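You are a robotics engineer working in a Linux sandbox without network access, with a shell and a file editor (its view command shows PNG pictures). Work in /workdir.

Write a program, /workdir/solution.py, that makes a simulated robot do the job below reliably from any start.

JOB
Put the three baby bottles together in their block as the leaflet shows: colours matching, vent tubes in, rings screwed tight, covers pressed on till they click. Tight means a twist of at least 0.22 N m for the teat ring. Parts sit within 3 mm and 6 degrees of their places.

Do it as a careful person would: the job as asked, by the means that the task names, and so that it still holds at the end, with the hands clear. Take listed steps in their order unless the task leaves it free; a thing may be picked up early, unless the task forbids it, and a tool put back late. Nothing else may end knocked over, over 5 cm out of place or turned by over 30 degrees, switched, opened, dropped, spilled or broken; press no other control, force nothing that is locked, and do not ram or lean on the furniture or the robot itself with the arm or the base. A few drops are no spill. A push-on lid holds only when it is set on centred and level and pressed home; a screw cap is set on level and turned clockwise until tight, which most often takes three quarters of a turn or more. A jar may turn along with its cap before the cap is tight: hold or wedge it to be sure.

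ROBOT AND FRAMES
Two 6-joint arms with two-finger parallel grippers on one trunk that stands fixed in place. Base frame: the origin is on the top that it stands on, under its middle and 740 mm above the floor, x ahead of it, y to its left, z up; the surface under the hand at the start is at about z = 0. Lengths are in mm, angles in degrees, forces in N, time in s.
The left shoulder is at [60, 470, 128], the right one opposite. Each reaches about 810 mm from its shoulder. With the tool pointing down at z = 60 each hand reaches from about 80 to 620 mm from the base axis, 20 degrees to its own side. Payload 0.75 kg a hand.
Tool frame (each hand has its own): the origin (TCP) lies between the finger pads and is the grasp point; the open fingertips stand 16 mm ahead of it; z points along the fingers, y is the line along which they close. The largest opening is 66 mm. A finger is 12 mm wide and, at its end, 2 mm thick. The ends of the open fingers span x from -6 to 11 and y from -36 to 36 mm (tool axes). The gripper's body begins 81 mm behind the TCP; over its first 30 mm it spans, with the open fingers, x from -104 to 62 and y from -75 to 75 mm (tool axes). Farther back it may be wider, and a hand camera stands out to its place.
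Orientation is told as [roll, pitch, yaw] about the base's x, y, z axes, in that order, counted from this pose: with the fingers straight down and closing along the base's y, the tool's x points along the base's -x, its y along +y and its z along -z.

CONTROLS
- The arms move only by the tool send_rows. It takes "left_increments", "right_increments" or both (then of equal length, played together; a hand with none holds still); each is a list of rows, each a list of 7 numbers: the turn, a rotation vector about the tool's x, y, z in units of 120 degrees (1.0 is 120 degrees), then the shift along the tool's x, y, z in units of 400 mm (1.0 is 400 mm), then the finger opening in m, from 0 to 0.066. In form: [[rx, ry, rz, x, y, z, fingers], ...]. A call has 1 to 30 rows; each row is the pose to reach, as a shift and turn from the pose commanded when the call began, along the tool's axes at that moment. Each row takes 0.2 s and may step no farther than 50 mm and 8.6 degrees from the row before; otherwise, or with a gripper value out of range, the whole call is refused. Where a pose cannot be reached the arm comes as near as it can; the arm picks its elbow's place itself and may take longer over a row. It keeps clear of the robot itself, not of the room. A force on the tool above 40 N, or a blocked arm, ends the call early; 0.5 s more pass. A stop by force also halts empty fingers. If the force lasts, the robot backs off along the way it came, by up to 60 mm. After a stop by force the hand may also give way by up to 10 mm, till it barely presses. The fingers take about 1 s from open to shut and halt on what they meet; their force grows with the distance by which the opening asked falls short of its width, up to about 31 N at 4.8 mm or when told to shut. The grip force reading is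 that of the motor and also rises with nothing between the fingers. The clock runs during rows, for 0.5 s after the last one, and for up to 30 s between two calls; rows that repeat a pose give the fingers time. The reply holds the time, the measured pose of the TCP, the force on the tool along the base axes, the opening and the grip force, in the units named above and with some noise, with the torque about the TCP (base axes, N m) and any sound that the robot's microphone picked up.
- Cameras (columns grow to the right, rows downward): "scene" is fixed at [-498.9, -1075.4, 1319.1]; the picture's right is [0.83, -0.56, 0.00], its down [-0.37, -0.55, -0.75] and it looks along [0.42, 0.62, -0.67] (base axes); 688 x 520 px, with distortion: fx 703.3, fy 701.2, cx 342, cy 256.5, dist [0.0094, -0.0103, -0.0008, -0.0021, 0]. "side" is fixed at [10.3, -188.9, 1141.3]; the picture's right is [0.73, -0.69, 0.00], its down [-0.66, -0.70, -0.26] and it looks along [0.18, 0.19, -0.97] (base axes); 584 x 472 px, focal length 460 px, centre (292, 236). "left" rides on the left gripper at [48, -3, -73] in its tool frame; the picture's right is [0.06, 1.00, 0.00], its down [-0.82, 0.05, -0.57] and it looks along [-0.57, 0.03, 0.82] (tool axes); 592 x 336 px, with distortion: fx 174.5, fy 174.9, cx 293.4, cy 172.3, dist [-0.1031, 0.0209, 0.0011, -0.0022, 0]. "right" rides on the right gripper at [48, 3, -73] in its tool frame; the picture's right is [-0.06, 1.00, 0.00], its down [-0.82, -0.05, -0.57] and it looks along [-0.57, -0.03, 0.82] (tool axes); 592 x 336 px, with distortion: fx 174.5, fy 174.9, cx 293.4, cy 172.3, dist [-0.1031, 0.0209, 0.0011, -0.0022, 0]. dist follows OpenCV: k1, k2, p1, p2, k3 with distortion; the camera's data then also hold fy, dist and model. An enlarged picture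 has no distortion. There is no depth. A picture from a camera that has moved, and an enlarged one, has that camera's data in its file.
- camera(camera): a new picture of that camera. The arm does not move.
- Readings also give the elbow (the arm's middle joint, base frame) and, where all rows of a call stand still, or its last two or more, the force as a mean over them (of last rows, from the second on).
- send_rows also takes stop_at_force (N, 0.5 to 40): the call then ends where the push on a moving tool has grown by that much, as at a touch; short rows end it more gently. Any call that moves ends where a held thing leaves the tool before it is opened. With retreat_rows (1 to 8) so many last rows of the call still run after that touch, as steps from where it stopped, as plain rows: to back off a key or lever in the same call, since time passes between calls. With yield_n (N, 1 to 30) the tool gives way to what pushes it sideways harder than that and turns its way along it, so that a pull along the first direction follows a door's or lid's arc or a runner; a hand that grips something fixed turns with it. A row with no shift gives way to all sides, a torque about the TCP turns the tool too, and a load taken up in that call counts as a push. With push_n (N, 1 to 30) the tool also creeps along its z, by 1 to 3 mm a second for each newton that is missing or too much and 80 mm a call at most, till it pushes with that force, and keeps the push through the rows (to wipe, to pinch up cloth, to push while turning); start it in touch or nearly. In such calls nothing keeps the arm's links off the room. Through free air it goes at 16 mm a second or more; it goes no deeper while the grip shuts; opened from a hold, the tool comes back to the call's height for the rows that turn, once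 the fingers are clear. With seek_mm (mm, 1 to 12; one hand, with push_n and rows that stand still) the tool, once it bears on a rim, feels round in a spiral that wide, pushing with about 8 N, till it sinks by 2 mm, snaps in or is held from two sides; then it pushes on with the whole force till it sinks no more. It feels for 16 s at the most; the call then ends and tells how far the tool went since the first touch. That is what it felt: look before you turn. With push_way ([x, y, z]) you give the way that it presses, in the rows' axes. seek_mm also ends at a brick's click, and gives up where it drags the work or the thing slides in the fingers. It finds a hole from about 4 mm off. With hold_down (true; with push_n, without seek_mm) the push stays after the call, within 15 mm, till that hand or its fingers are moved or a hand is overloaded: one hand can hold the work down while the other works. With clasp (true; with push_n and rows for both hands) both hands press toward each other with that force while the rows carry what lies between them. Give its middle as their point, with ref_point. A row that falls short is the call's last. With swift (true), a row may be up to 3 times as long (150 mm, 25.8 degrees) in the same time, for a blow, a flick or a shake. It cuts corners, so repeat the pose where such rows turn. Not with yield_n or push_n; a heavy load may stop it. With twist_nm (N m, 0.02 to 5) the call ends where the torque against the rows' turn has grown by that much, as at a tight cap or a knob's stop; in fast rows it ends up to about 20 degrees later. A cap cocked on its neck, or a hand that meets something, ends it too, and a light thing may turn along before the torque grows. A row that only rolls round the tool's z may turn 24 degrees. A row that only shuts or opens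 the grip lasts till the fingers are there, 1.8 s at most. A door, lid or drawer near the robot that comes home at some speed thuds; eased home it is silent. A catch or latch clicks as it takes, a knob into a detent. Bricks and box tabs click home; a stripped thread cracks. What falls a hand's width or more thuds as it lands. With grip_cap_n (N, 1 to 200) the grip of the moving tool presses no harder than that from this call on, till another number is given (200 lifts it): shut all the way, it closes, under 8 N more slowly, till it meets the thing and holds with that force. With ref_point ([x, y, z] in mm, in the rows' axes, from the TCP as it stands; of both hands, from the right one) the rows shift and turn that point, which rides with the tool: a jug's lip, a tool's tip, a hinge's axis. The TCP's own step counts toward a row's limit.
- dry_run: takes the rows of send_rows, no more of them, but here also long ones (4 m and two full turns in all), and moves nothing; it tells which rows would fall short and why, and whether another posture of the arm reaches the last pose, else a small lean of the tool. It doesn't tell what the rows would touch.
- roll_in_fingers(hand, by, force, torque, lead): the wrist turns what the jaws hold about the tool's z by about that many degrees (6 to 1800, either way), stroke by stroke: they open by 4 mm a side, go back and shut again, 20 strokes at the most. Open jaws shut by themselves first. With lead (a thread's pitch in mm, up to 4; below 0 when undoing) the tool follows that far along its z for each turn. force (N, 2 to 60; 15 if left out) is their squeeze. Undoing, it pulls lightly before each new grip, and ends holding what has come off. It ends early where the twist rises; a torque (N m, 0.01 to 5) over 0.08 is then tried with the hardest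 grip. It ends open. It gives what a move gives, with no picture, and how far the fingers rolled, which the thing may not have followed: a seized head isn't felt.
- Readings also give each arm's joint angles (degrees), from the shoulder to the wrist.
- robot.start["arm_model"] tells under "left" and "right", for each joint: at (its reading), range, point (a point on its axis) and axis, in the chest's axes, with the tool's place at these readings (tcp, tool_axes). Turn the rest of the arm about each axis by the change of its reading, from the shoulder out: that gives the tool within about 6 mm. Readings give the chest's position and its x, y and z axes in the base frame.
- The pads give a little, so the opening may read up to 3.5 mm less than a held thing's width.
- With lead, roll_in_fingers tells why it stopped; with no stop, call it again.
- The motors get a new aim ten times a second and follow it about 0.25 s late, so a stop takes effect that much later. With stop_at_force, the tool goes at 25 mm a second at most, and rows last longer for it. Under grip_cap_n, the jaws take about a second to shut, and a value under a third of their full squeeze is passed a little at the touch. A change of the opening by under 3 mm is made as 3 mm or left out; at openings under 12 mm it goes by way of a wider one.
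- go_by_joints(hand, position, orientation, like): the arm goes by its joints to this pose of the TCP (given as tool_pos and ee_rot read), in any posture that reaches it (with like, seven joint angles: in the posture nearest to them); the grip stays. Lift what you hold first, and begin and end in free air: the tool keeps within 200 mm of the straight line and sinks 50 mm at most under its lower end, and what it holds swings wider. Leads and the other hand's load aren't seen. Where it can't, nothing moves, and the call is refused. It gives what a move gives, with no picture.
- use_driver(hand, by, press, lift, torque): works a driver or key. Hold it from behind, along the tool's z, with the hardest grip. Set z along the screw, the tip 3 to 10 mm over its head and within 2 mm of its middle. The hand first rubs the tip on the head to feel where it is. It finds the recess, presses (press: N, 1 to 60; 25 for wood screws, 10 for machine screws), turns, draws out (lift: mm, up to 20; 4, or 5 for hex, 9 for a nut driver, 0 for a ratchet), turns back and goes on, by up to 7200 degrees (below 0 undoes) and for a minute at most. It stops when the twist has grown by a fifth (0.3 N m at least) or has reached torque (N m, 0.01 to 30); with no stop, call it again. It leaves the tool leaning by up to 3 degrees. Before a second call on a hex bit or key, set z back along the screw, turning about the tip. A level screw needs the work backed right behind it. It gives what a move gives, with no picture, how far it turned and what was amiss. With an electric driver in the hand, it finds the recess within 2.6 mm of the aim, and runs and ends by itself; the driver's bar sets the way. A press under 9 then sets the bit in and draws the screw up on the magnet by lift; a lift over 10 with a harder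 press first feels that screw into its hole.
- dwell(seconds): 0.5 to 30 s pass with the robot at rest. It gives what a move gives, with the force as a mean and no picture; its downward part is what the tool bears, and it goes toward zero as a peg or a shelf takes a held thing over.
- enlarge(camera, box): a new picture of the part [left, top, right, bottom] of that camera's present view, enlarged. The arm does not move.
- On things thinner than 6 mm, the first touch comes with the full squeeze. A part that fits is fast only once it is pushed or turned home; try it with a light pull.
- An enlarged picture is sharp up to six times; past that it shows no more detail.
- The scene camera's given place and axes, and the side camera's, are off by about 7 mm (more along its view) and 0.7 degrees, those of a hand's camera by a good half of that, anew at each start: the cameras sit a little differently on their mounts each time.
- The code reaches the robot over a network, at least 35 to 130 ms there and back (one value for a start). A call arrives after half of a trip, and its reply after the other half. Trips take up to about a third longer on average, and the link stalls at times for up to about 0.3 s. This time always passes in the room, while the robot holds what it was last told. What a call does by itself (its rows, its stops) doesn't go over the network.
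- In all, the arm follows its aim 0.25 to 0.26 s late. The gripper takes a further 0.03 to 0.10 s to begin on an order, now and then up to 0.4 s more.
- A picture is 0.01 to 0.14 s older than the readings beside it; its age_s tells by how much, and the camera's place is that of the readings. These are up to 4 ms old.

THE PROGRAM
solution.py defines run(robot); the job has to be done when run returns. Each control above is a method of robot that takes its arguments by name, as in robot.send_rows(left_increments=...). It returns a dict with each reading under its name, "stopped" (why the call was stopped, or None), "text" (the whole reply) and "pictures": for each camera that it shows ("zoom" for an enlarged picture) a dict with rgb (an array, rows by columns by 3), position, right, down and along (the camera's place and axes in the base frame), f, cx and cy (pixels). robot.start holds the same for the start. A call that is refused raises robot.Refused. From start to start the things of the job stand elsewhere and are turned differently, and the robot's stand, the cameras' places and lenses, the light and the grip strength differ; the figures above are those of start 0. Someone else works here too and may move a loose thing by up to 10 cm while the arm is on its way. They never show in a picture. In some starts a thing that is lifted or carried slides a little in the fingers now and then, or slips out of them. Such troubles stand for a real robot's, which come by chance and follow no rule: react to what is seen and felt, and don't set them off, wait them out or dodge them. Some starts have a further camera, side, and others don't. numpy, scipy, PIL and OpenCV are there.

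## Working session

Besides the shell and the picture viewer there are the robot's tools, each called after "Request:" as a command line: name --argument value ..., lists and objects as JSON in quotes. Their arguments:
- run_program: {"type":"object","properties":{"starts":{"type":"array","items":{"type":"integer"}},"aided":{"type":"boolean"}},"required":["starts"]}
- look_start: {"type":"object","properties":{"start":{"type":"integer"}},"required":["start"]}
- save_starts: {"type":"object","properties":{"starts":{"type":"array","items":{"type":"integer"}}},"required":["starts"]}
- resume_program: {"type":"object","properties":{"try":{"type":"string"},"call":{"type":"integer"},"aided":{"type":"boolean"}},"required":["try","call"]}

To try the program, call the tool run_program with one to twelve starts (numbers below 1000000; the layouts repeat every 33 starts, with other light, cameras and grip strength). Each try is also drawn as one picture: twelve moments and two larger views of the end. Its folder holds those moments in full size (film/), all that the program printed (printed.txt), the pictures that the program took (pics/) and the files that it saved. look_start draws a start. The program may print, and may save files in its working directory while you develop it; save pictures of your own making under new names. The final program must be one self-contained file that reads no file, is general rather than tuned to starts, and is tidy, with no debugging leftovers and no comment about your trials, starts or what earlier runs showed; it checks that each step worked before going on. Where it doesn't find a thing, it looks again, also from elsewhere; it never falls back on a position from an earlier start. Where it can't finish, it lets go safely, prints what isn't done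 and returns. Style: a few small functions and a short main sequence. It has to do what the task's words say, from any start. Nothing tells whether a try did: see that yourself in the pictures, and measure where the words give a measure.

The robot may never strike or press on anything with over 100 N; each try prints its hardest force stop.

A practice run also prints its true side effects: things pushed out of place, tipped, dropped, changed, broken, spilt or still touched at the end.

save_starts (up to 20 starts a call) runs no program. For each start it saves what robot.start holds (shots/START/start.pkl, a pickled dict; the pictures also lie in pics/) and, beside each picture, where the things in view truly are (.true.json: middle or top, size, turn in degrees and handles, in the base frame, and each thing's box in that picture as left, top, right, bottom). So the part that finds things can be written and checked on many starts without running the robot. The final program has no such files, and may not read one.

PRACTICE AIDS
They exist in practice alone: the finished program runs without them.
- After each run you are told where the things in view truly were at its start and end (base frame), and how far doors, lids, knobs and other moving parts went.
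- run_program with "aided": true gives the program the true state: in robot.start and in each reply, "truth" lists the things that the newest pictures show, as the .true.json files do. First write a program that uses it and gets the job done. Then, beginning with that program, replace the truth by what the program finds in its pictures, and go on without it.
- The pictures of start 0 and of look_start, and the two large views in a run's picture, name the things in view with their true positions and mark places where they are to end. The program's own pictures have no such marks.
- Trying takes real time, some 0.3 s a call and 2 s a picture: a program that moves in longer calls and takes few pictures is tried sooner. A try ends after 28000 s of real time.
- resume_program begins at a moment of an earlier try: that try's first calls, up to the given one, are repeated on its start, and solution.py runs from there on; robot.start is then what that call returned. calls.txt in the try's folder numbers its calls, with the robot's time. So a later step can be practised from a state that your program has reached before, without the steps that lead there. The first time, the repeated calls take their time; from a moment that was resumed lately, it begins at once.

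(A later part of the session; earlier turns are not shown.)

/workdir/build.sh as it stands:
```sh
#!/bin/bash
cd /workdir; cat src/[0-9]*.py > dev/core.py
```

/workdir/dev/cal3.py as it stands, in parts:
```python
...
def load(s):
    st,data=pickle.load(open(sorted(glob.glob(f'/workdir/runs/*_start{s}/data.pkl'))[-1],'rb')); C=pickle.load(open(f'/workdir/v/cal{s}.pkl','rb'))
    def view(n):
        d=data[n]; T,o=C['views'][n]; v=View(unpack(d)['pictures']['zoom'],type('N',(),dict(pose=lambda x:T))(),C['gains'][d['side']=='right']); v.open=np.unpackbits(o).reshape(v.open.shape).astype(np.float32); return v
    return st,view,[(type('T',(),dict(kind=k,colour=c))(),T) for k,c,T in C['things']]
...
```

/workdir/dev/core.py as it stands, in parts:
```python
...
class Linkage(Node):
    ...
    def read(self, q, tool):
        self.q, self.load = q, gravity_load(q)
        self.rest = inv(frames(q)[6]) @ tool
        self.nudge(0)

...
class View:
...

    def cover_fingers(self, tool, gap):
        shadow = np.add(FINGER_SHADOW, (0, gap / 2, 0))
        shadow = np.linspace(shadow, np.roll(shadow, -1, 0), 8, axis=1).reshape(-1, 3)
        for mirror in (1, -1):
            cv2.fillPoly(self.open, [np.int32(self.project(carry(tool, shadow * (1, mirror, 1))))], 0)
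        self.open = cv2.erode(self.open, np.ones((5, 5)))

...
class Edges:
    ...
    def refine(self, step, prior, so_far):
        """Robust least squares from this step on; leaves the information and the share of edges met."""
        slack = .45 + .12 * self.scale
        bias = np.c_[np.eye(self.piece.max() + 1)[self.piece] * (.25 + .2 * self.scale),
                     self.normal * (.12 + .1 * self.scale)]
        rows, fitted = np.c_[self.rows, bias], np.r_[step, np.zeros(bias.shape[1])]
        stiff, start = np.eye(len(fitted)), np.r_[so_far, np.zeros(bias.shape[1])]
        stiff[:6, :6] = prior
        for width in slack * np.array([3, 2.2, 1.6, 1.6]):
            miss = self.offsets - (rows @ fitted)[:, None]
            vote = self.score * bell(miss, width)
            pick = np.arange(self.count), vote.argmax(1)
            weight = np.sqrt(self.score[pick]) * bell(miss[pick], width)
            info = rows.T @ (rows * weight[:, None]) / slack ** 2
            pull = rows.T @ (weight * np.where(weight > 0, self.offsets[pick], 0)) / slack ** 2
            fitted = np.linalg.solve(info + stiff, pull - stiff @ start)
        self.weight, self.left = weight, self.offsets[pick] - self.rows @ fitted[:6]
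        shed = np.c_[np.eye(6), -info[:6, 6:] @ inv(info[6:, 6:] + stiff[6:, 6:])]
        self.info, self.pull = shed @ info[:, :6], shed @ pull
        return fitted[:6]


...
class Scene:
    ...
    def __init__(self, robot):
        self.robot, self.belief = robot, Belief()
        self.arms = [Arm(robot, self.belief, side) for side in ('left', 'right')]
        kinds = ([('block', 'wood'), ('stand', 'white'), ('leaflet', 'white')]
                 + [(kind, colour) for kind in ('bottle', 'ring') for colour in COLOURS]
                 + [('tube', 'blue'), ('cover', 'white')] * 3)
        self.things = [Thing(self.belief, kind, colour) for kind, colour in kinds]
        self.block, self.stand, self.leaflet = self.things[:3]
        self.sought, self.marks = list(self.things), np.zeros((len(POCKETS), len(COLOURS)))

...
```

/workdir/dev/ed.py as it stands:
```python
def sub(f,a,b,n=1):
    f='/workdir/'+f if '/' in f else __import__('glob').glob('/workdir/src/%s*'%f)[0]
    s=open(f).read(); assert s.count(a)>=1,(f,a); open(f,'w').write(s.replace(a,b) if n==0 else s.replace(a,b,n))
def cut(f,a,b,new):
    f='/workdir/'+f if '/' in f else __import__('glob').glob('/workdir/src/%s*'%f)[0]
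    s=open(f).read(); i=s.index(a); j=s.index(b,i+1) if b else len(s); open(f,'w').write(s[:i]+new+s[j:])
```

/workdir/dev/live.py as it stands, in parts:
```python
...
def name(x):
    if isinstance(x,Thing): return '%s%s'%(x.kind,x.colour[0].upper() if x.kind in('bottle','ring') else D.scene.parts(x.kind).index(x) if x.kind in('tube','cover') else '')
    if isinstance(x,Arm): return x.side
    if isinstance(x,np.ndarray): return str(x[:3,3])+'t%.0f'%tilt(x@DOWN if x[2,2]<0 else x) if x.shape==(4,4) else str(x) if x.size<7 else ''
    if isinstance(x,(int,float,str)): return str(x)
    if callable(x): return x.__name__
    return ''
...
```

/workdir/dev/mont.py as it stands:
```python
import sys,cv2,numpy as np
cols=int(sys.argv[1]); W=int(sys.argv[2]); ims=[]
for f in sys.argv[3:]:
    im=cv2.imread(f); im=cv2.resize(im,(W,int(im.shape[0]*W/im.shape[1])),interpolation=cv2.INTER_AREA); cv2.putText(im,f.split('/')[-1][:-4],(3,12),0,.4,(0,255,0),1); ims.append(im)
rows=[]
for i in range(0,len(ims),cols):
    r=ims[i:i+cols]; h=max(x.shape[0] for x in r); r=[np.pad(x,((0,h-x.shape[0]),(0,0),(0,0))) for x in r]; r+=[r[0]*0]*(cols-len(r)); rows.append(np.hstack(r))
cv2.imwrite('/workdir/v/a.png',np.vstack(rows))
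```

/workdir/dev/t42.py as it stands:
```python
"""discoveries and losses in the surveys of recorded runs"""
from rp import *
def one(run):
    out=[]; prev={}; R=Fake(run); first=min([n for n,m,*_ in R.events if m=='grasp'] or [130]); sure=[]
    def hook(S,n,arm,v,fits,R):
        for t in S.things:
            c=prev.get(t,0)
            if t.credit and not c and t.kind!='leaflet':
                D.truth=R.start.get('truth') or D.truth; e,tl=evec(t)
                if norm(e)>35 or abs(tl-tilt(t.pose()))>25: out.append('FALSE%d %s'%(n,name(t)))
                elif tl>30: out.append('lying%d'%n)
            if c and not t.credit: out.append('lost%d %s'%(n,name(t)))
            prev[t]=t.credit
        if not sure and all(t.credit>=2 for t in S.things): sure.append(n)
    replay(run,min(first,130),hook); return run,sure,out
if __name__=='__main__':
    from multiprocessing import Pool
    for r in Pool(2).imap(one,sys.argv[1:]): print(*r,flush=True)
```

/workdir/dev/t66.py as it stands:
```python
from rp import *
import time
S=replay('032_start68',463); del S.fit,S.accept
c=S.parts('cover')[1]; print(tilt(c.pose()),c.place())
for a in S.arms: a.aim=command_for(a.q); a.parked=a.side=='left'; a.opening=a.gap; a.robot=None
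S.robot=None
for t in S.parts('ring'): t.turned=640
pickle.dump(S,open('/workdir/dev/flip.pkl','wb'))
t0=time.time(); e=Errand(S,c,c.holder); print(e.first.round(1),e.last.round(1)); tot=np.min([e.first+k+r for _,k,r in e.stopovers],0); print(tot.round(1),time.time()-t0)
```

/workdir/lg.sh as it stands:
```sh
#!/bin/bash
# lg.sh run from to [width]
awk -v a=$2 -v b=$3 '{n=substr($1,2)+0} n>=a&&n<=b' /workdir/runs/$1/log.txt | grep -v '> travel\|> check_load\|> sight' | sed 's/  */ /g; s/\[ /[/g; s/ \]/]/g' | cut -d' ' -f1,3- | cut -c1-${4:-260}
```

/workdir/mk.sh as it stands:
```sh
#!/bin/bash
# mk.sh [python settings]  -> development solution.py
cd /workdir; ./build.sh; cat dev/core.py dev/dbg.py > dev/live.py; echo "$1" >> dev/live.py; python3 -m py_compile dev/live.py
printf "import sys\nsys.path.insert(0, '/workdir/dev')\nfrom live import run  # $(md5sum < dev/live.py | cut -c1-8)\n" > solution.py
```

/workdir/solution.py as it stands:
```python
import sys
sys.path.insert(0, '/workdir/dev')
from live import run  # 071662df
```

```bash
cd /workdir; ./lg.sh 033_start68 0 26 220
```

```text
#0 cwd /workdir/runs/033_start68 {}
#0 === step 9 cover real 1398
#0 > fit_next cover
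#0 > inspect [190.5 -380.3 0.] 45 270
#1 . r27 p[169.9 -444.3 269.4] F[-1 -1 0] Tz-0.03 gap16.1 
#2 look r cover1 0.93 v1.0 s0.5 [-10.1 0.7 227.8] e[9 3 0] t180/180
#3 look r cover1 0.96 v1.0 s0.8 [-10. 0.6 227.8] e[9 3 0] t180/180
#4 look r cover1 0.96 v1.0 s0.7 [-10. 0.6 227.7] e[9 3 0] t180/180
#4 > install cover1 ringG
#4 > put right ringG [0. 0. 11.]t0 [-175.3 -293.5 166.8]t0
#5 . r29 p[-167.4 -292.7 228.4] F[0 0 -1] Tz0.02 gap16.1 
#6 look r -cover1 0.00 v0.0 s0.0 [339.1 -161.3 179.5] e[9 3 0] t180/180
#6 > peek right ringG [212.1 -117.7 119.4]
#7 look r -cover1 0.00 v0.0 s0.0 [339.2 -161.1 179.6] e[9 3 0] t180/180
#8 . r13 p[-191.7 -229.2 226.9] F[-2 2 0] Tz0.02 gap16.1 
#9 . r12 p[-192.1 -228.9 181.6] F[-1 1 0] Tz0.03 gap16.1 
#10 look r -cover1 0.00 v0.0 s0.0 [373.7 -188.9 131.8] e[9 3 0] t180/180
#10 home [-0.7 0.9 0.2] -> [-0.7 0.9 0.2]
#11 . r19 p[-191.5 -230.8 168.2] F[-1 2 -1] Tz0.00 gap16.1 
#11 at [-0.3 0.1 1.5] lead [0. 0.]
#12 . r15 p[-192. -230.5 165.3] F[-4 4 1] Tz0.03 gap16.1 
#12 at [-0.7 0.3 -1.7] lead [0. 0.]
#13 look r -cover1 0.00 v0.0 s0.0 [372.6 -189. 116.1] e[9 3 0] t180/180
#13 !! TROUBLE a cover has tipped in the fingers
#13 > recover 
#14 . r3 p[-192.4 -230.3 165.3] F[-1 0 1] Tz0.06 gap16.1 
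#15 . r11 p[-193.1 -230.2 194.4] F[-3 2 0] Tz0.02 gap16.1 
#15 > fit_next cover
#15 > install cover1 ringG
#15 > put right ringG [0. 0. 11.]t0 [-173.9 -297. 166.8]t0
#16 . r15 p[-165.7 -296.3 228.2] F[-2 2 2] Tz0.02 gap16.1 
#17 look r -cover1 0.00 v0.0 s0.0 [337. -161.2 178.2] e[9 3 0] t180/180
#17 > peek right ringG [212.1 -117.7 119.4]
#18 look r -cover1 0.00 v0.0 s0.0 [337. -161.2 178.3] e[9 3 0] t180/180
#19 . r13 p[-193.1 -227.3 227.4] F[-4 1 2] Tz-0.10 gap16.1 
#20 . r12 p[-192.2 -227.1 181.3] F[-1 1 0] Tz0.00 gap16.1 
#21 look r -cover1 0.00 v0.0 s0.0 [374.1 -189.6 131.6] e[9 3 0] t180/180
#21 home [-0.2 0.6 0.3] -> [-0.2 0.6 0.3]
#22 . r19 p[-192.2 -226.5 169.3] F[-4 3 1] Tz0.06 gap16.1 
#22 at [-0.1 1.1 1.5] lead [0. 0.]
#23 . r15 p[-191.7 -227.2 166.2] F[-2 2 -2] Tz0.00 gap16.1 
#23 at [0.6 0.2 -0.4] lead [0. 0.]
#24 look r -cover1 0.00 v0.0 s0.0 [373.3 -189.6 117.2] e[9 3 0] t180/180
#24 !! TROUBLE a cover has tipped in the fingers
#24 > recover 
#25 . r3 p[-191.7 -227.2 166.3] F[-3 2 1] Tz-0.04 gap16.1 
#26 . r11 p[-191.5 -226.1 196.3] F[-3 2 1] Tz0.04 gap16.1 
#26 > fit_next cover
#26 > install cover1 ringG
#26 > put right ringG [0. 0. 11.]t0 [-175.6 -293.3 166.8]t0
```

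```bash
cd /workdir/dev; export OMP_NUM_THREADS=1 OPENBLAS_NUM_THREADS=1; sed -i "s/a.opening=a.gap; a.robot=None/a.opening=a.gap; a.robot=None; a.held=None/" t66.py; python3 t66.py | tail -2; cd ..; ./mk.sh "CAP=900; RESUME='/workdir/dev/flip.pkl'; SKIP=9; STOP=10"
```

```text
[[ inf  inf  inf  inf  inf  inf  inf  inf  inf  inf  inf  inf  inf  inf  inf  inf  inf  inf  inf]
 [ inf  inf  inf  inf  inf  inf  inf  inf  inf  inf  inf  inf  inf 19.4 18.2  inf 23.2 20.9  inf]] 0.8267450332641602
```

Request:
resume_program --try "032_start68" --call 463 --aided true

```text
start 68: the program ran to its end; ended at 1151 s after 58 calls; force stops 0; side effects: none; picture: runs/034_start68/film.png
truly, at the start (base frame, mm): bottle block middle [181.0, -27.0, 15.0], turned -76.0 degrees; vented bottle middle [129.0, 274.0, 56.0], turned -119.0 degrees; vent tube middle [146.0, 389.0, 53.0], turned -101.0 degrees; vented bottle middle [332.0, -97.0, 56.0], turned 174.0 degrees; vent tube middle [376.0, 80.0, 43.0], turned 152.0 degrees; vented bottle middle [245.0, 348.0, 56.0], turned -83.0 degrees; vent tube middle [323.0, 427.0, 43.0], turned 68.0 degrees; teat ring middle [318.0, -219.0, 27.0], turned -161.0 degrees; teat cover middle [152.0, -353.0, 25.0], turned 148.0 degrees; teat ring middle [295.0, -301.0, 27.0], turned 178.0 degrees; teat cover middle [436.0, -454.0, 25.0], turned 99.0 degrees; teat ring middle [108.0, -250.0, 27.0], turned -106.0 degrees; teat cover middle [228.0, -437.0, 25.0], turned -130.0 degrees; bottle leaflet middle [539.0, -146.0, 133.0], turned -83.0 degrees; tube stand middle [355.0, 280.0, 42.0], turned -90.0 degrees
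truly, at the end (base frame, mm): bottle block middle [181.0, -27.0, 15.0], turned -76.0 degrees; vented bottle middle [159.0, 65.0, 64.0], turned 131.0 degrees; vent tube middle [159.0, 64.0, 92.0], turned 119.0 degrees; vented bottle middle [180.0, -26.0, 64.0], turned 81.0 degrees; vent tube middle [204.0, -118.0, 92.0], turned 13.0 degrees; vented bottle middle [204.0, -119.0, 64.0], turned 126.0 degrees; vent tube middle [181.0, -26.0, 93.0], turned -104.0 degrees; teat ring middle [159.0, 65.0, 135.0], turned -47.0 degrees; teat cover middle [137.0, -337.0, 25.0], turned 142.0 degrees; teat ring middle [180.0, -26.0, 135.0], turned 70.0 degrees; teat cover middle [436.0, -454.0, 25.0], turned 99.0 degrees; teat ring middle [204.0, -119.0, 135.0], turned -52.0 degrees; teat cover middle [204.0, -119.0, 145.0], turned 145.0 degrees; tube stand middle [355.0, 280.0, 42.0], turned -90.0 degrees
Stopped, because stop.
Not fitted: white cover, white cover
calls 58 clock 1151 real 207 steps 11 troubles 0
```

```bash
cd /workdir; ./build.sh; cat > dev/lint.py <<'E'
import ast,re,collections,builtins,sys
src=open('/workdir/dev/core.py').read(); tree=ast.parse(src)
loads=collections.Counter(n.id for n in ast.walk(tree) if isinstance(n,ast.Name) and isinstance(n.ctx,ast.Load))
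attrs=collections.Counter(n.attr for n in ast.walk(tree) if isinstance(n,ast.Attribute) and isinstance(n.ctx,ast.Load))
for n in ast.walk(tree):
    if isinstance(n,(ast.FunctionDef,ast.ClassDef)) and not loads[n.name] and not attrs[n.name] and not n.name.startswith('__'): print('unused def',n.name)
    if isinstance(n,ast.Attribute) and isinstance(n.ctx,ast.Store) and not attrs[n.attr]: print('unused attr',n.attr,n.lineno)
    if isinstance(n,ast.Name) and isinstance(n.ctx,ast.Store) and not loads[n.id] and not attrs[n.id] and n.id!='_': print('unused name',n.id,n.lineno)
    if isinstance(n,ast.FunctionDef):
        used={m.id for m in ast.walk(n) if isinstance(m,ast.Name) and isinstance(m.ctx,ast.Load)}
        for m in ast.walk(n):
            if isinstance(m,ast.Name) and isinstance(m.ctx,ast.Store) and m.id not in used and m.id!='_': print('unused local',n.name,m.id)
        for a in n.args.args:
            if a.arg not in used and a.arg!='self': print('unused arg',n.name,a.arg)
        if n.end_lineno-n.lineno>24: print('long',n.name,n.end_lineno-n.lineno+1)
known={n.id for n in ast.walk(tree) if isinstance(n,ast.Name) and isinstance(n.ctx,ast.Store)}|{n.name for n in ast.walk(tree) if isinstance(n,(ast.FunctionDef,ast.ClassDef,ast.alias,ast.ExceptHandler))}|{n.arg for n in ast.walk(tree) if isinstance(n,ast.arg)}|set(dir(builtins))|{'np'}
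print('undefined',set(loads)-known); print('long lines',[i+1 for i,l in enumerate(src.split('\n')) if len(l)>120],'lines',src.count('\n'))
E
python3 dev/lint.py; grep -nE "open\(|print\(|import |truth|pickle" dev/core.py; cp dev/core.py solution.py; mkdir -p keep; cp dev/core.py keep/v1.py
```

```text
long route 26
unused def run
unused def on_level
long scan 26
long follow 27
unused local read_marks votes
unused local read_marks votes
unused attr left 578
unused attr stand 1060
unused name votes 1203
unused name votes 1208
undefined set()
long lines [] lines 1734
6:import contextlib
7:import functools
8:import itertools
10:import cv2
11:import numpy as np
1732:        print('Stopped, because %s.' % trouble)
1733:        print('Not fitted:', ', '.join(part.colour + ' ' + part.kind for part in scene.things[3:] if not part.fitted))
```

```bash
cd /workdir/dev; grep -ln "on_level\|\.left\b" *.py | tr '\n' ' '; python3 - <<'E'
from ed import *
cut('20','    def on_level','    def cover_fingers','')
sub('20',"self.weight, self.left = weight, self.offsets[pick] - self.rows @ fitted[:6]","self.weight = weight")
sub('50',"self.block, self.stand, self.leaflet = self.things[:3]","self.block, self.leaflet = self.things[0], self.things[2]")
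E
cd ..; ./build.sh; python3 dev/lint.py; grep -n "\.stand\b" dev/core.py dev/dbg.py; cp dev/core.py solution.py; cp dev/core.py keep/v1.py; cd dev; OMP_NUM_THREADS=1 python3 t42.py 032_start54
```

```text
core.py core021.py core_030.py live.py t3.py t38.py long route 26
unused def run
long scan 26
long follow 27
unused local read_marks votes
unused local read_marks votes
unused name votes 1195
unused name votes 1200
undefined set()
long lines [] lines 1726
032_start54 [54] ['FALSE3 bottleG', 'FALSE3 ringG', 'FALSE3 ringO', 'FALSE3 tube0', 'FALSE3 cover1', 'FALSE3 cover2', 'lost4 bottleG', 'lying7', 'lost7 cover2']
```

Request:
run_program --starts '[103,107,108,109,110,111]'

```text
start 103: the program ran to its end; ended at 1069 s after 488 calls; force stops 0; side effects: none; picture: runs/035_start103/film.png
truly, at the start (base frame, mm): bottle block middle [208.0, -102.0, 15.0], turned -57.0 degrees; vented bottle middle [240.0, 350.0, 56.0], turned 28.0 degrees; vent tube middle [388.0, 393.0, 43.0], turned -8.0 degrees; vented bottle middle [258.0, 128.0, 56.0], turned -170.0 degrees; vent tube middle [370.0, -23.0, 43.0], turned 84.0 degrees; vented bottle middle [436.0, 55.0, 56.0], turned 166.0 degrees; vent tube middle [197.0, 240.0, 12.0], turned 75.0 degrees; teat ring middle [253.0, -329.0, 27.0], turned 177.0 degrees; teat cover middle [367.0, -330.0, 25.0], turned 167.0 degrees; teat ring middle [289.0, -431.0, 27.0], turned -161.0 degrees; teat cover middle [373.0, -111.0, 25.0], turned -163.0 degrees; teat ring middle [442.0, -408.0, 27.0], turned 157.0 degrees; teat cover middle [352.0, -513.0, 25.0], turned -89.0 degrees; tube stand middle [405.0, 230.0, 42.0], turned -90.0 degrees; bottle leaflet middle [590.0, -74.0, 133.0], turned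 -90.0 degrees
truly, at the end (base frame, mm): bottle block middle [208.0, -102.0, 15.0], turned -57.0 degrees; vented bottle middle [157.0, -24.0, 64.0], turned -95.0 degrees; vent tube middle [156.0, -23.0, 92.0], turned -145.0 degrees; vented bottle middle [208.0, -103.0, 64.0], turned 67.0 degrees; vent tube middle [259.0, -183.0, 92.0], turned -29.0 degrees; vented bottle middle [260.0, -183.0, 64.0], turned 65.0 degrees; vent tube middle [208.0, -103.0, 92.0], turned 55.0 degrees; teat ring middle [157.0, -24.0, 135.0], turned -53.0 degrees; teat cover middle [208.0, -103.0, 145.0], turned -150.0 degrees; teat ring middle [208.0, -103.0, 135.0], turned -30.0 degrees; teat cover middle [260.0, -183.0, 145.0], turned -160.0 degrees; teat ring middle [260.0, -183.0, 135.0], turned -106.0 degrees; teat cover middle [157.0, -24.0, 145.0], turned -2.0 degrees; tube stand middle [405.0, 230.0, 42.0], turned -90.0 degrees

start 107: the program ran to its end; ended at 1391 s after 634 calls; force stops 0; side effects: none; picture: runs/035_start107/film.png
truly, at the start (base frame, mm): bottle block middle [232.0, 99.0, 15.0], turned 0.0 degrees; vented bottle middle [85.0, 328.0, 56.0], turned -33.0 degrees; vent tube middle [433.0, 270.0, 43.0], turned -65.0 degrees; vented bottle middle [153.0, -33.0, 56.0], turned -5.0 degrees; vent tube middle [162.0, 228.0, 43.0], turned -57.0 degrees; vented bottle middle [265.0, 248.0, 56.0], turned 69.0 degrees; vent tube middle [437.0, 415.0, 12.0], turned -83.0 degrees; teat ring middle [365.0, -436.0, 27.0], turned 96.0 degrees; teat cover middle [349.0, -256.0, 25.0], turned -123.0 degrees; teat ring middle [353.0, -71.0, 27.0], turned -73.0 degrees; teat cover middle [151.0, -300.0, 25.0], turned -72.0 degrees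; teat ring middle [182.0, -186.0, 27.0], turned 47.0 degrees; teat cover middle [232.0, -102.0, 25.0], turned 163.0 degrees; tube stand middle [355.0, 330.0, 42.0], turned -90.0 degrees; bottle leaflet middle [552.0, 10.0, 133.0], turned -84.0 degrees
truly, at the end (base frame, mm): bottle block middle [232.0, 99.0, 15.0], turned 0.0 degrees; vented bottle middle [137.0, 99.0, 64.0], turned -141.0 degrees; vent tube middle [327.0, 100.0, 92.0], turned 128.0 degrees; vented bottle middle [232.0, 99.0, 64.0], turned -98.0 degrees; vent tube middle [138.0, 99.0, 93.0], turned -179.0 degrees; vented bottle middle [327.0, 99.0, 64.0], turned -39.0 degrees; vent tube middle [232.0, 100.0, 93.0], turned 175.0 degrees; teat ring middle [137.0, 99.0, 135.0], turned -124.0 degrees; teat cover middle [232.0, 99.0, 145.0], turned -128.0 degrees; teat ring middle [232.0, 99.0, 135.0], turned 16.0 degrees; teat cover middle [137.0, 99.0, 145.0], turned -29.0 degrees; teat ring middle [327.0, 99.0, 135.0], turned 31.0 degrees; teat cover middle [327.0, 99.0, 145.0], turned -177.0 degrees; tube stand middle [355.0, 330.0, 42.0], turned -90.0 degrees

start 108: the program ran to its end; ended at 1132 s after 508 calls; force stops 0; side effects: none; picture: runs/035_start108/film.png
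truly, at the start (base frame, mm): bottle block middle [177.0, -50.0, 15.0], turned 99.0 degrees; vented bottle middle [366.0, 11.0, 56.0], turned 171.0 degrees; vent tube middle [448.0, 296.0, 43.0], turned -113.0 degrees; vented bottle middle [316.0, 93.0, 56.0], turned 115.0 degrees; vent tube middle [199.0, 314.0, 43.0], turned 137.0 degrees; vented bottle middle [256.0, 411.0, 56.0], turned -150.0 degrees; vent tube middle [416.0, 106.0, 42.0], turned -24.0 degrees; teat ring middle [457.0, -309.0, 27.0], turned -134.0 degrees; teat cover middle [216.0, -452.0, 25.0], turned 36.0 degrees; teat ring middle [285.0, -284.0, 27.0], turned -2.0 degrees; teat cover middle [322.0, -183.0, 25.0], turned 160.0 degrees; teat ring middle [208.0, -329.0, 27.0], turned 157.0 degrees; teat cover middle [296.0, -387.0, 25.0], turned 175.0 degrees; tube stand middle [405.0, 230.0, 42.0], turned -90.0 degrees; bottle leaflet middle [591.0, -38.0, 133.0], turned -83.0 degrees
truly, at the end (base frame, mm): bottle block middle [177.0, -51.0, 15.0], turned 99.0 degrees; vented bottle middle [193.0, -145.0, 64.0], turned 88.0 degrees; vent tube middle [178.0, -51.0, 92.0], turned -26.0 degrees; vented bottle middle [177.0, -52.0, 64.0], turned -102.0 degrees; vent tube middle [193.0, -144.0, 93.0], turned 17.0 degrees; vented bottle middle [162.0, 44.0, 64.0], turned 38.0 degrees; vent tube middle [162.0, 43.0, 92.0], turned -155.0 degrees; teat ring middle [193.0, -145.0, 135.0], turned -10.0 degrees; teat cover middle [193.0, -145.0, 145.0], turned 96.0 degrees; teat ring middle [177.0, -52.0, 135.0], turned 8.0 degrees; teat cover middle [162.0, 44.0, 145.0], turned -165.0 degrees; teat ring middle [162.0, 44.0, 135.0], turned -107.0 degrees; teat cover middle [177.0, -52.0,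 145.0], turned -137.0 degrees; tube stand middle [405.0, 230.0, 42.0], turned -90.0 degrees

start 109: the program ran to its end; ended at 1182 s after 528 calls; force stops 0; side effects: none; picture: runs/035_start109/film.png
truly, at the start (base frame, mm): bottle block middle [309.0, 14.0, 15.0], turned -93.0 degrees; vented bottle middle [346.0, 481.0, 56.0], turned -12.0 degrees; vent tube middle [187.0, 141.0, 43.0], turned 61.0 degrees; vented bottle middle [191.0, 65.0, 56.0], turned -21.0 degrees; vent tube middle [245.0, 233.0, 43.0], turned 78.0 degrees; vented bottle middle [90.0, 264.0, 56.0], turned 116.0 degrees; vent tube middle [425.0, 181.0, 12.0], turned 158.0 degrees; teat ring middle [327.0, -436.0, 27.0], turned 50.0 degrees; teat cover middle [386.0, -211.0, 25.0], turned -157.0 degrees; teat ring middle [109.0, -262.0, 27.0], turned 160.0 degrees; teat cover middle [456.0, -352.0, 25.0], turned 179.0 degrees; teat ring middle [420.0, -25.0, 27.0], turned 79.0 degrees; teat cover middle [305.0, -345.0, 25.0], turned -159.0 degrees; bottle leaflet middle [582.0, -44.0, 133.0], turned -95.0 degrees; tube stand middle [405.0, 330.0, 42.0], turned -90.0 degrees
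truly, at the end (base frame, mm): bottle block middle [309.0, 14.0, 15.0], turned -93.0 degrees; vented bottle middle [314.0, 109.0, 64.0], turned 136.0 degrees; vent tube middle [311.0, 13.0, 92.0], turned -30.0 degrees; vented bottle middle [310.0, 14.0, 64.0], turned -112.0 degrees; vent tube middle [314.0, 109.0, 92.0], turned -76.0 degrees; vented bottle middle [305.0, -81.0, 64.0], turned 15.0 degrees; vent tube middle [306.0, -80.0, 93.0], turned 13.0 degrees; teat ring middle [314.0, 109.0, 135.0], turned 12.0 degrees; teat cover middle [314.0, 109.0, 145.0], turned 145.0 degrees; teat ring middle [310.0, 14.0, 135.0], turned -156.0 degrees; teat cover middle [310.0, 14.0, 145.0], turned -123.0 degrees; teat ring middle [305.0, -81.0, 135.0], turned 135.0 degrees; teat cover middle [305.0, -81.0, 145.0], turned -131.0 degrees; tube stand middle [405.0, 330.0, 42.0], turned -90.0 degrees

start 110: the program ran to its end; ended at 1321 s after 580 calls; force stops 0; side effects: none; picture: runs/035_start110/film.png
truly, at the start (base frame, mm): bottle block middle [229.0, 33.0, 15.0], turned 30.0 degrees; vented bottle middle [490.0, 306.0, 56.0], turned -81.0 degrees; vent tube middle [275.0, 351.0, 43.0], turned 130.0 degrees; vented bottle middle [268.0, 192.0, 56.0], turned 8.0 degrees; vent tube middle [467.0, 406.0, 43.0], turned -163.0 degrees; vented bottle middle [327.0, 525.0, 56.0], turned 84.0 degrees; vent tube middle [252.0, 435.0, 12.0], turned 5.0 degrees; teat ring middle [261.0, -495.0, 27.0], turned -133.0 degrees; teat cover middle [364.0, -175.0, 25.0], turned 146.0 degrees; teat ring middle [263.0, -175.0, 27.0], turned 164.0 degrees; teat cover middle [148.0, -240.0, 25.0], turned 152.0 degrees; teat ring middle [335.0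, -365.0, 27.0], turned 2.0 degrees; teat cover middle [560.0, -359.0, 25.0], turned 26.0 degrees; tube stand middle [405.0, 330.0, 42.0], turned -90.0 degrees; bottle leaflet middle [594.0, -9.0, 133.0], turned -81.0 degrees
truly, at the end (base frame, mm): bottle block middle [230.0, 34.0, 15.0], turned 30.0 degrees; vented bottle middle [147.0, -12.0, 64.0], turned 107.0 degrees; vent tube middle [230.0, 35.0, 92.0], turned -36.0 degrees; vented bottle middle [230.0, 34.0, 64.0], turned -91.0 degrees; vent tube middle [312.0, 81.0, 92.0], turned -33.0 degrees; vented bottle middle [313.0, 81.0, 64.0], turned -126.0 degrees; vent tube middle [148.0, -12.0, 92.0], turned 69.0 degrees; teat ring middle [147.0, -12.0, 135.0], turned 29.0 degrees; teat cover middle [230.0, 34.0, 145.0], turned 171.0 degrees; teat ring middle [230.0, 34.0, 135.0], turned -98.0 degrees; teat cover middle [147.0, -12.0, 145.0], turned 162.0 degrees; teat ring middle [313.0, 81.0, 135.0], turned 27.0 degrees; teat cover middle [313.0, 81.0, 145.0], turned 49.0 degrees; tube stand middle [405.0, 330.0, 42.0], turned -90.0 degrees

start 111: the program ran to its end; ended at 1155 s after 519 calls; force stops 0; side effects: none; picture: runs/035_start111/film.png
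truly, at the start (base frame, mm): bottle block middle [182.0, 38.0, 15.0], turned 99.0 degrees; vented bottle middle [327.0, 172.0, 56.0], turned 116.0 degrees; vent tube middle [353.0, 68.0, 43.0], turned -31.0 degrees; vented bottle middle [295.0, 288.0, 56.0], turned 174.0 degrees; vent tube middle [485.0, 273.0, 43.0], turned -117.0 degrees; vented bottle middle [151.0, 303.0, 56.0], turned -99.0 degrees; vent tube middle [444.0, 461.0, 43.0], turned -74.0 degrees; teat ring middle [191.0, -315.0, 27.0], turned -118.0 degrees; teat cover middle [399.0, -231.0, 25.0], turned -68.0 degrees; teat ring middle [218.0, -504.0, 27.0], turned 116.0 degrees; teat cover middle [390.0, -121.0, 25.0], turned 128.0 degrees; teat ring middle [334.0, -22.0, 27.0], turned -35.0 degrees; teat cover middle [182.0, -174.0, 25.0], turned -73.0 degrees; tube stand middle [391.0, 334.0, 42.0], turned -87.0 degrees; bottle leaflet middle [610.0, -54.0, 133.0], turned -80.0 degrees
truly, at the end (base frame, mm): bottle block middle [181.0, 38.0, 15.0], turned 99.0 degrees; vented bottle middle [198.0, -55.0, 64.0], turned -28.0 degrees; vent tube middle [166.0, 133.0, 92.0], turned 140.0 degrees; vented bottle middle [181.0, 38.0, 64.0], turned 18.0 degrees; vent tube middle [198.0, -55.0, 92.0], turned 77.0 degrees; vented bottle middle [166.0, 132.0, 64.0], turned 108.0 degrees; vent tube middle [180.0, 38.0, 92.0], turned 95.0 degrees; teat ring middle [198.0, -55.0, 135.0], turned -37.0 degrees; teat cover middle [181.0, 38.0, 145.0], turned -39.0 degrees; teat ring middle [181.0, 38.0, 135.0], turned -109.0 degrees; teat cover middle [166.0, 132.0, 145.0], turned 133.0 degrees; teat ring middle [166.0, 132.0, 135.0], turned -25.0 degrees; teat cover middle [198.0, -55.0, 145.0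], turned -50.0 degrees; tube stand middle [391.0, 334.0, 42.0], turned -87.0 degrees
```

```bash
cd /workdir; ls runs/035_start103 runs/035_start103/film; cat runs/035_start1*/printed.txt; cat > dev/endview.py <<'E'
"""crops of the block at the first and last moment of tries"""
import sys,glob,cv2,numpy as np
rows=[]
for run in sys.argv[1:]:
    f=sorted(glob.glob('/workdir/runs/%s/film/*.png'%run)); a,b=cv2.imread(f[0]),cv2.imread(f[-1])
    h=cv2.cvtColor(b,cv2.COLOR_BGR2HSV); m=((h[...,0]>5)&(h[...,0]<17)&(h[...,1]>130)&(h[...,2]>90)).astype(np.uint8)
    d=(np.abs(a.astype(int)-b).sum(2)>60).astype(np.float32); m=cv2.morphologyEx(m,cv2.MORPH_CLOSE,np.ones((9,9)))
    n,lab,st,c=cv2.connectedComponentsWithStats(m); k=1+np.argmax([min((d*(lab==i)).sum(),st[i,4]*(st[i,4]<9000)) for i in range(1,n)]); x,y=c[k].astype(int)
    crop=lambda im:cv2.resize(cv2.getRectSubPix(im,(170,150),(int(x),int(y)-15)),None,fx=2,fy=2,interpolation=cv2.INTER_CUBIC)
    r=np.hstack([crop(a),crop(b)]); cv2.putText(r,run,(4,18),0,.6,(0,255,255),2); rows.append(r)
rows+=[0*rows[0]]*(len(rows)%2)
cv2.imwrite('/workdir/v/a.png',np.vstack([np.hstack(rows[i:i+2]) for i in range(0,len(rows),2)]))
E
python3 dev/endview.py 035_start103 035_start107 035_start108 035_start109 035_start110 035_start111
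```

```text
runs/035_start103:
calls.txt
film
film.png
pics
printed.txt
solution.py

runs/035_start103/film:
00_0s.png
01_41s.png
02_76s.png
03_116s.png
04_169s.png
05_247s.png
06_352s.png
07_498s.png
08_689s.png
09_810s.png
10_951s.png
11_1069s.png
```

View /workdir/v/a.png

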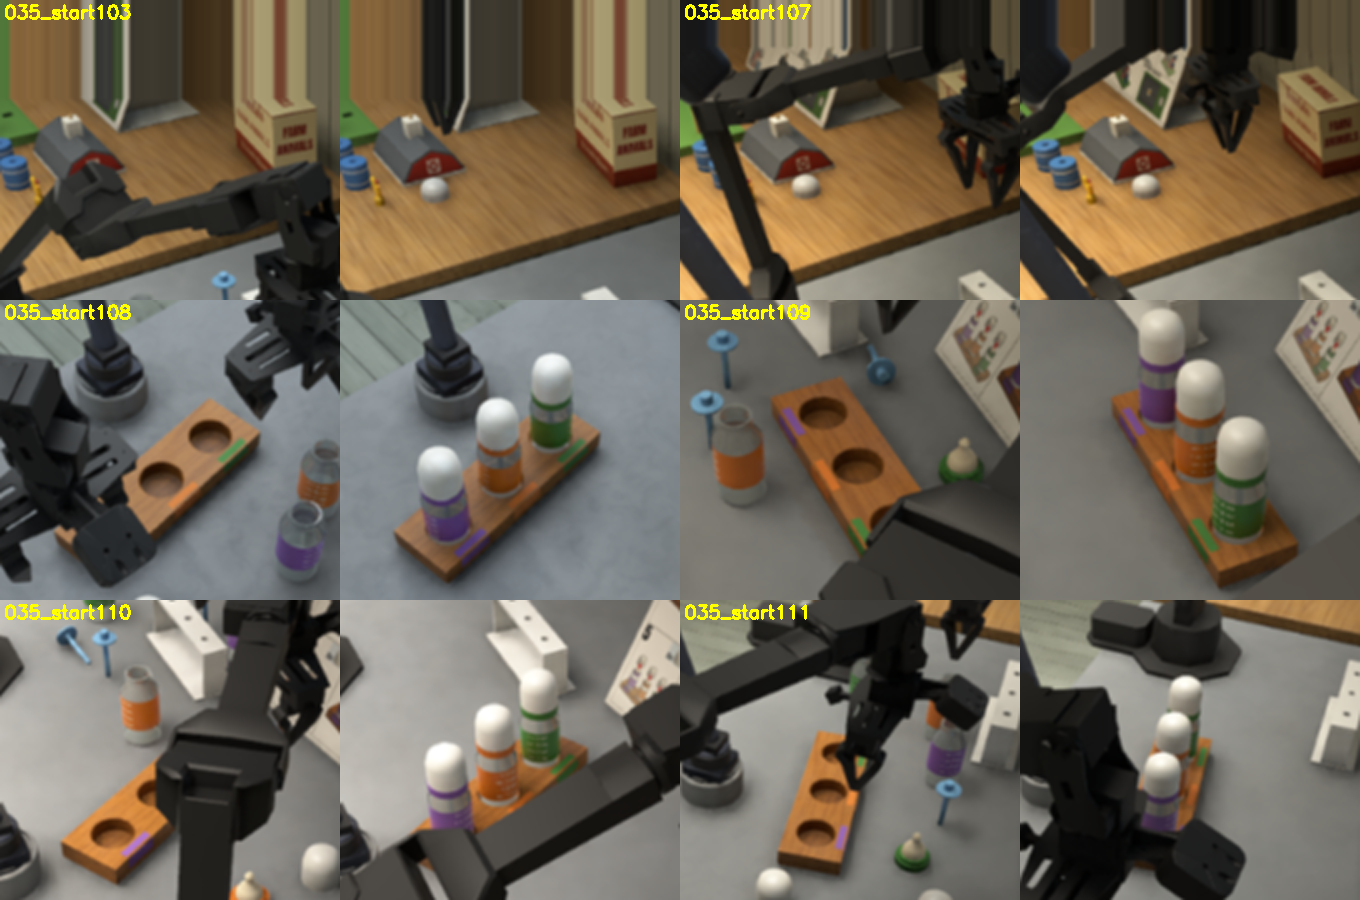

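```bash
cd /workdir; python3 dev/mont.py 2 700 runs/035_start103/film/11_*.png runs/035_start107/film/11_*.png; for s in 103 107 108 109 110 111; do awk '{c[$4]++} END{for(k in c) printf "%s %d  ",k,c[k]; print ""}' runs/035_start$s/calls.txt; done; sed -n 300,306p runs/035_start107/calls.txt
```

```text
camera 127  send_rows 337  enlarge 24  
camera 192  send_rows 412  enlarge 30  
camera 132  send_rows 354  enlarge 22  
camera 145  send_rows 359  enlarge 24  
camera 156  send_rows 396  enlarge 28  
camera 144  send_rows 351  enlarge 24  
300 639.9 s send_rows
301 640.0 s camera
302 643.8 s send_rows
303 643.9 s camera
304 647.8 s send_rows
305 651.6 s send_rows
306 655.4 s send_rows
```

View /workdir/v/a.png

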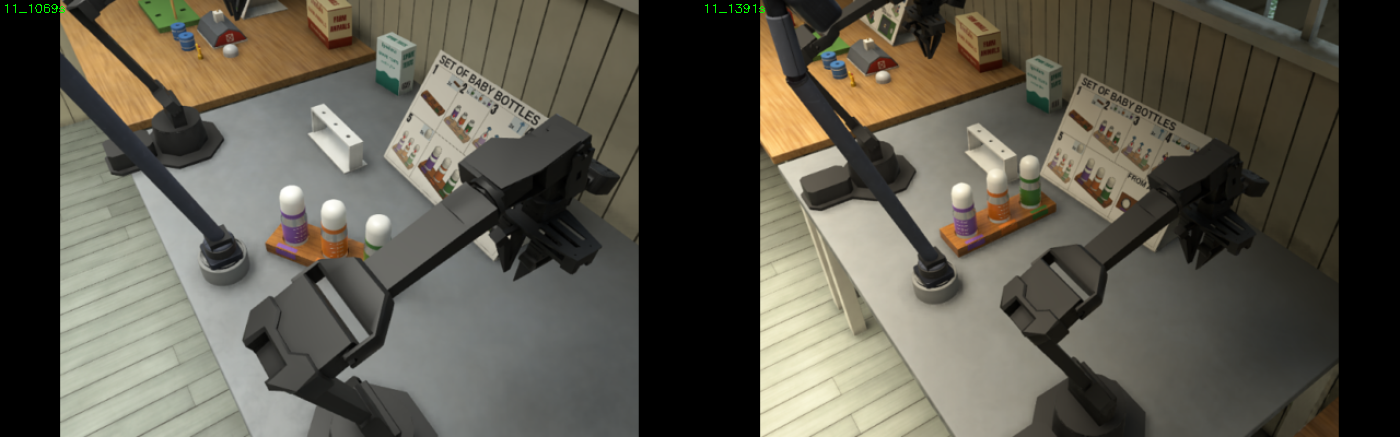

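```bash
cd /workdir/dev; cat > t67.py <<'E'
"""firm strokes: twist read, and how far ring and bottle truly turned"""
import pickle,sys,re,numpy as np
for run in sys.argv[1:]:
    s,rec,ev=pickle.load(open('/workdir/runs/%s/rec.pkl'%run,'rb')); out=[]; last=0
    def yaws(r,p):
        g=lambda nm:min([u for u in r.get('truth') or [] if u['name']==nm],key=lambda u:np.hypot(*(np.array(u['centre'])-p)[:2]),default=dict(yaw=np.nan))['yaw']
        return np.array([g('teat ring'),g('vented bottle')])
    for i,(nm,k,r) in enumerate(rec):
        if 'twist_nm' in k:
            side='left' if 'left_increments' in k else 'right'; p=np.array(r[side+'_tool_pos']); b=rec[i-1][2]
            d=(yaws(r,p)-yaws(b,p)+180)%360-180
            out.append('%s%s Tz%.2f>%.2f Fz%.0f ring%.0f bot%.0f'%('\n  #%d '%(i+1) if i-last>20 else '','STOP' if 'torque' in (r['stopped'] or '') else 'force' if r['stopped'] else 'free',b[side+'_torque'][2],r[side+'_torque'][2],r[side+'_wrist_force'][2],*d)); last=i; txt=r['stopped'] or ''
    print(run,' | '.join(out))
print(txt)
E
python3 t67.py 031_start40 031_start46 031_start60 031_start63 031_start67 032_start54 032_start68
```

```text
031_start40 
  #254 STOP Tz0.03>-0.06 Fz3 ring-8 bot-6 | STOP Tz0.02>-0.15 Fz2 ring-4 bot-3 | 
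  #316 STOP Tz0.02>-0.07 Fz1 ring-2 bot-1 | STOP Tz0.05>-0.12 Fz2 ring-7 bot-8 | 
  #377 STOP Tz0.00>-0.10 Fz0 ring-4 bot-3 | STOP Tz-0.08>-0.13 Fz0 ring-5 bot-1
031_start46 
  #253 STOP Tz0.00>-0.09 Fz-1 ring-6 bot-4 | STOP Tz-0.11>-0.15 Fz-0 ring-3 bot-3 | 
  #334 STOP Tz0.01>-0.17 Fz3 ring-5 bot-3 | STOP Tz-0.11>-0.13 Fz3 ring-6 bot-5 | 
  #414 STOP Tz-0.02>-0.13 Fz3 ring-10 bot-9 | STOP Tz0.09>-0.10 Fz3 ring-2 bot-1
031_start60 
  #297 STOP Tz-0.05>-0.06 Fz-0 ring-8 bot-7 | STOP Tz0.02>-0.09 Fz0 ring-6 bot-5 | 
  #375 free Tz0.05>0.15 Fz27 ring-57 bot-2 | free Tz0.15>0.14 Fz25 ring-2 bot-1 | free Tz0.03>0.16 Fz25 ring-58 bot-1 | free Tz0.16>0.17 Fz25 ring-2 bot-1 | STOP Tz-0.03>-0.13 Fz4 ring-45 bot-2 | STOP Tz-0.12>-0.19 Fz3 ring-26 bot-21 | 
  #462 STOP Tz-0.01>-0.14 Fz2 ring-22 bot-20 | STOP Tz0.06>-0.12 Fz2 ring-22 bot-21
031_start63 
  #246 STOP Tz0.04>-0.16 Fz4 ring-53 bot-47 | STOP Tz-0.01>-0.11 Fz4 ring-1 bot-1 | 
  #330 STOP Tz-0.01>-0.11 Fz2 ring-1 bot0 | STOP Tz0.16>-0.09 Fz-0 ring-1 bot-1 | 
  #407 STOP Tz0.06>-0.14 Fz0 ring-4 bot-3 | STOP Tz0.06>-0.05 Fz-0 ring-8 bot-3
031_start67 
  #256 STOP Tz-0.08>-0.15 Fz1 ring-38 bot-37 | STOP Tz-0.11>-0.13 Fz-0 ring-5 bot-5 | 
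  #322 STOP Tz0.00>-0.14 Fz3 ring-10 bot-4 | STOP Tz-0.07>-0.12 Fz3 ring-51 bot-50 | 
  #387 STOP Tz-0.05>-0.09 Fz1 ring-36 bot-34 | STOP Tz-0.17>-0.12 Fz0 ring-18 bot-17
032_start54 
  #251 STOP Tz-0.06>-0.11 Fz5 ring-11 bot-5 | STOP Tz0.03>-0.14 Fz4 ring-7 bot-7 | 
  #322 STOP Tz0.00>-0.10 Fz-0 ring-7 bot-3 | STOP Tz0.01>-0.08 Fz1 ring-4 bot-3 | 
  #419 STOP Tz0.05>-0.10 Fz-1 ring-6 bot-5 | STOP Tz-0.01>-0.09 Fz-0 ring-6 bot-4
032_start68 
  #294 STOP Tz0.01>-0.16 Fz2 ring-4 bot-2 | STOP Tz-0.26>-0.13 Fz3 ring-4 bot-4 | 
  #356 STOP Tz-0.04>-0.08 Fz2 ring-11 bot-8 | STOP Tz-0.20>-0.10 Fz1 ring-3 bot-2 | 
  #422 STOP Tz-0.09>-0.18 Fz3 ring-5 bot-3 | STOP Tz-0.02>-0.10 Fz2 ring-5 bot-2
stopped in row 4 (left hand): the torque grew by the amount asked; the commanded pose is now the measured one
```

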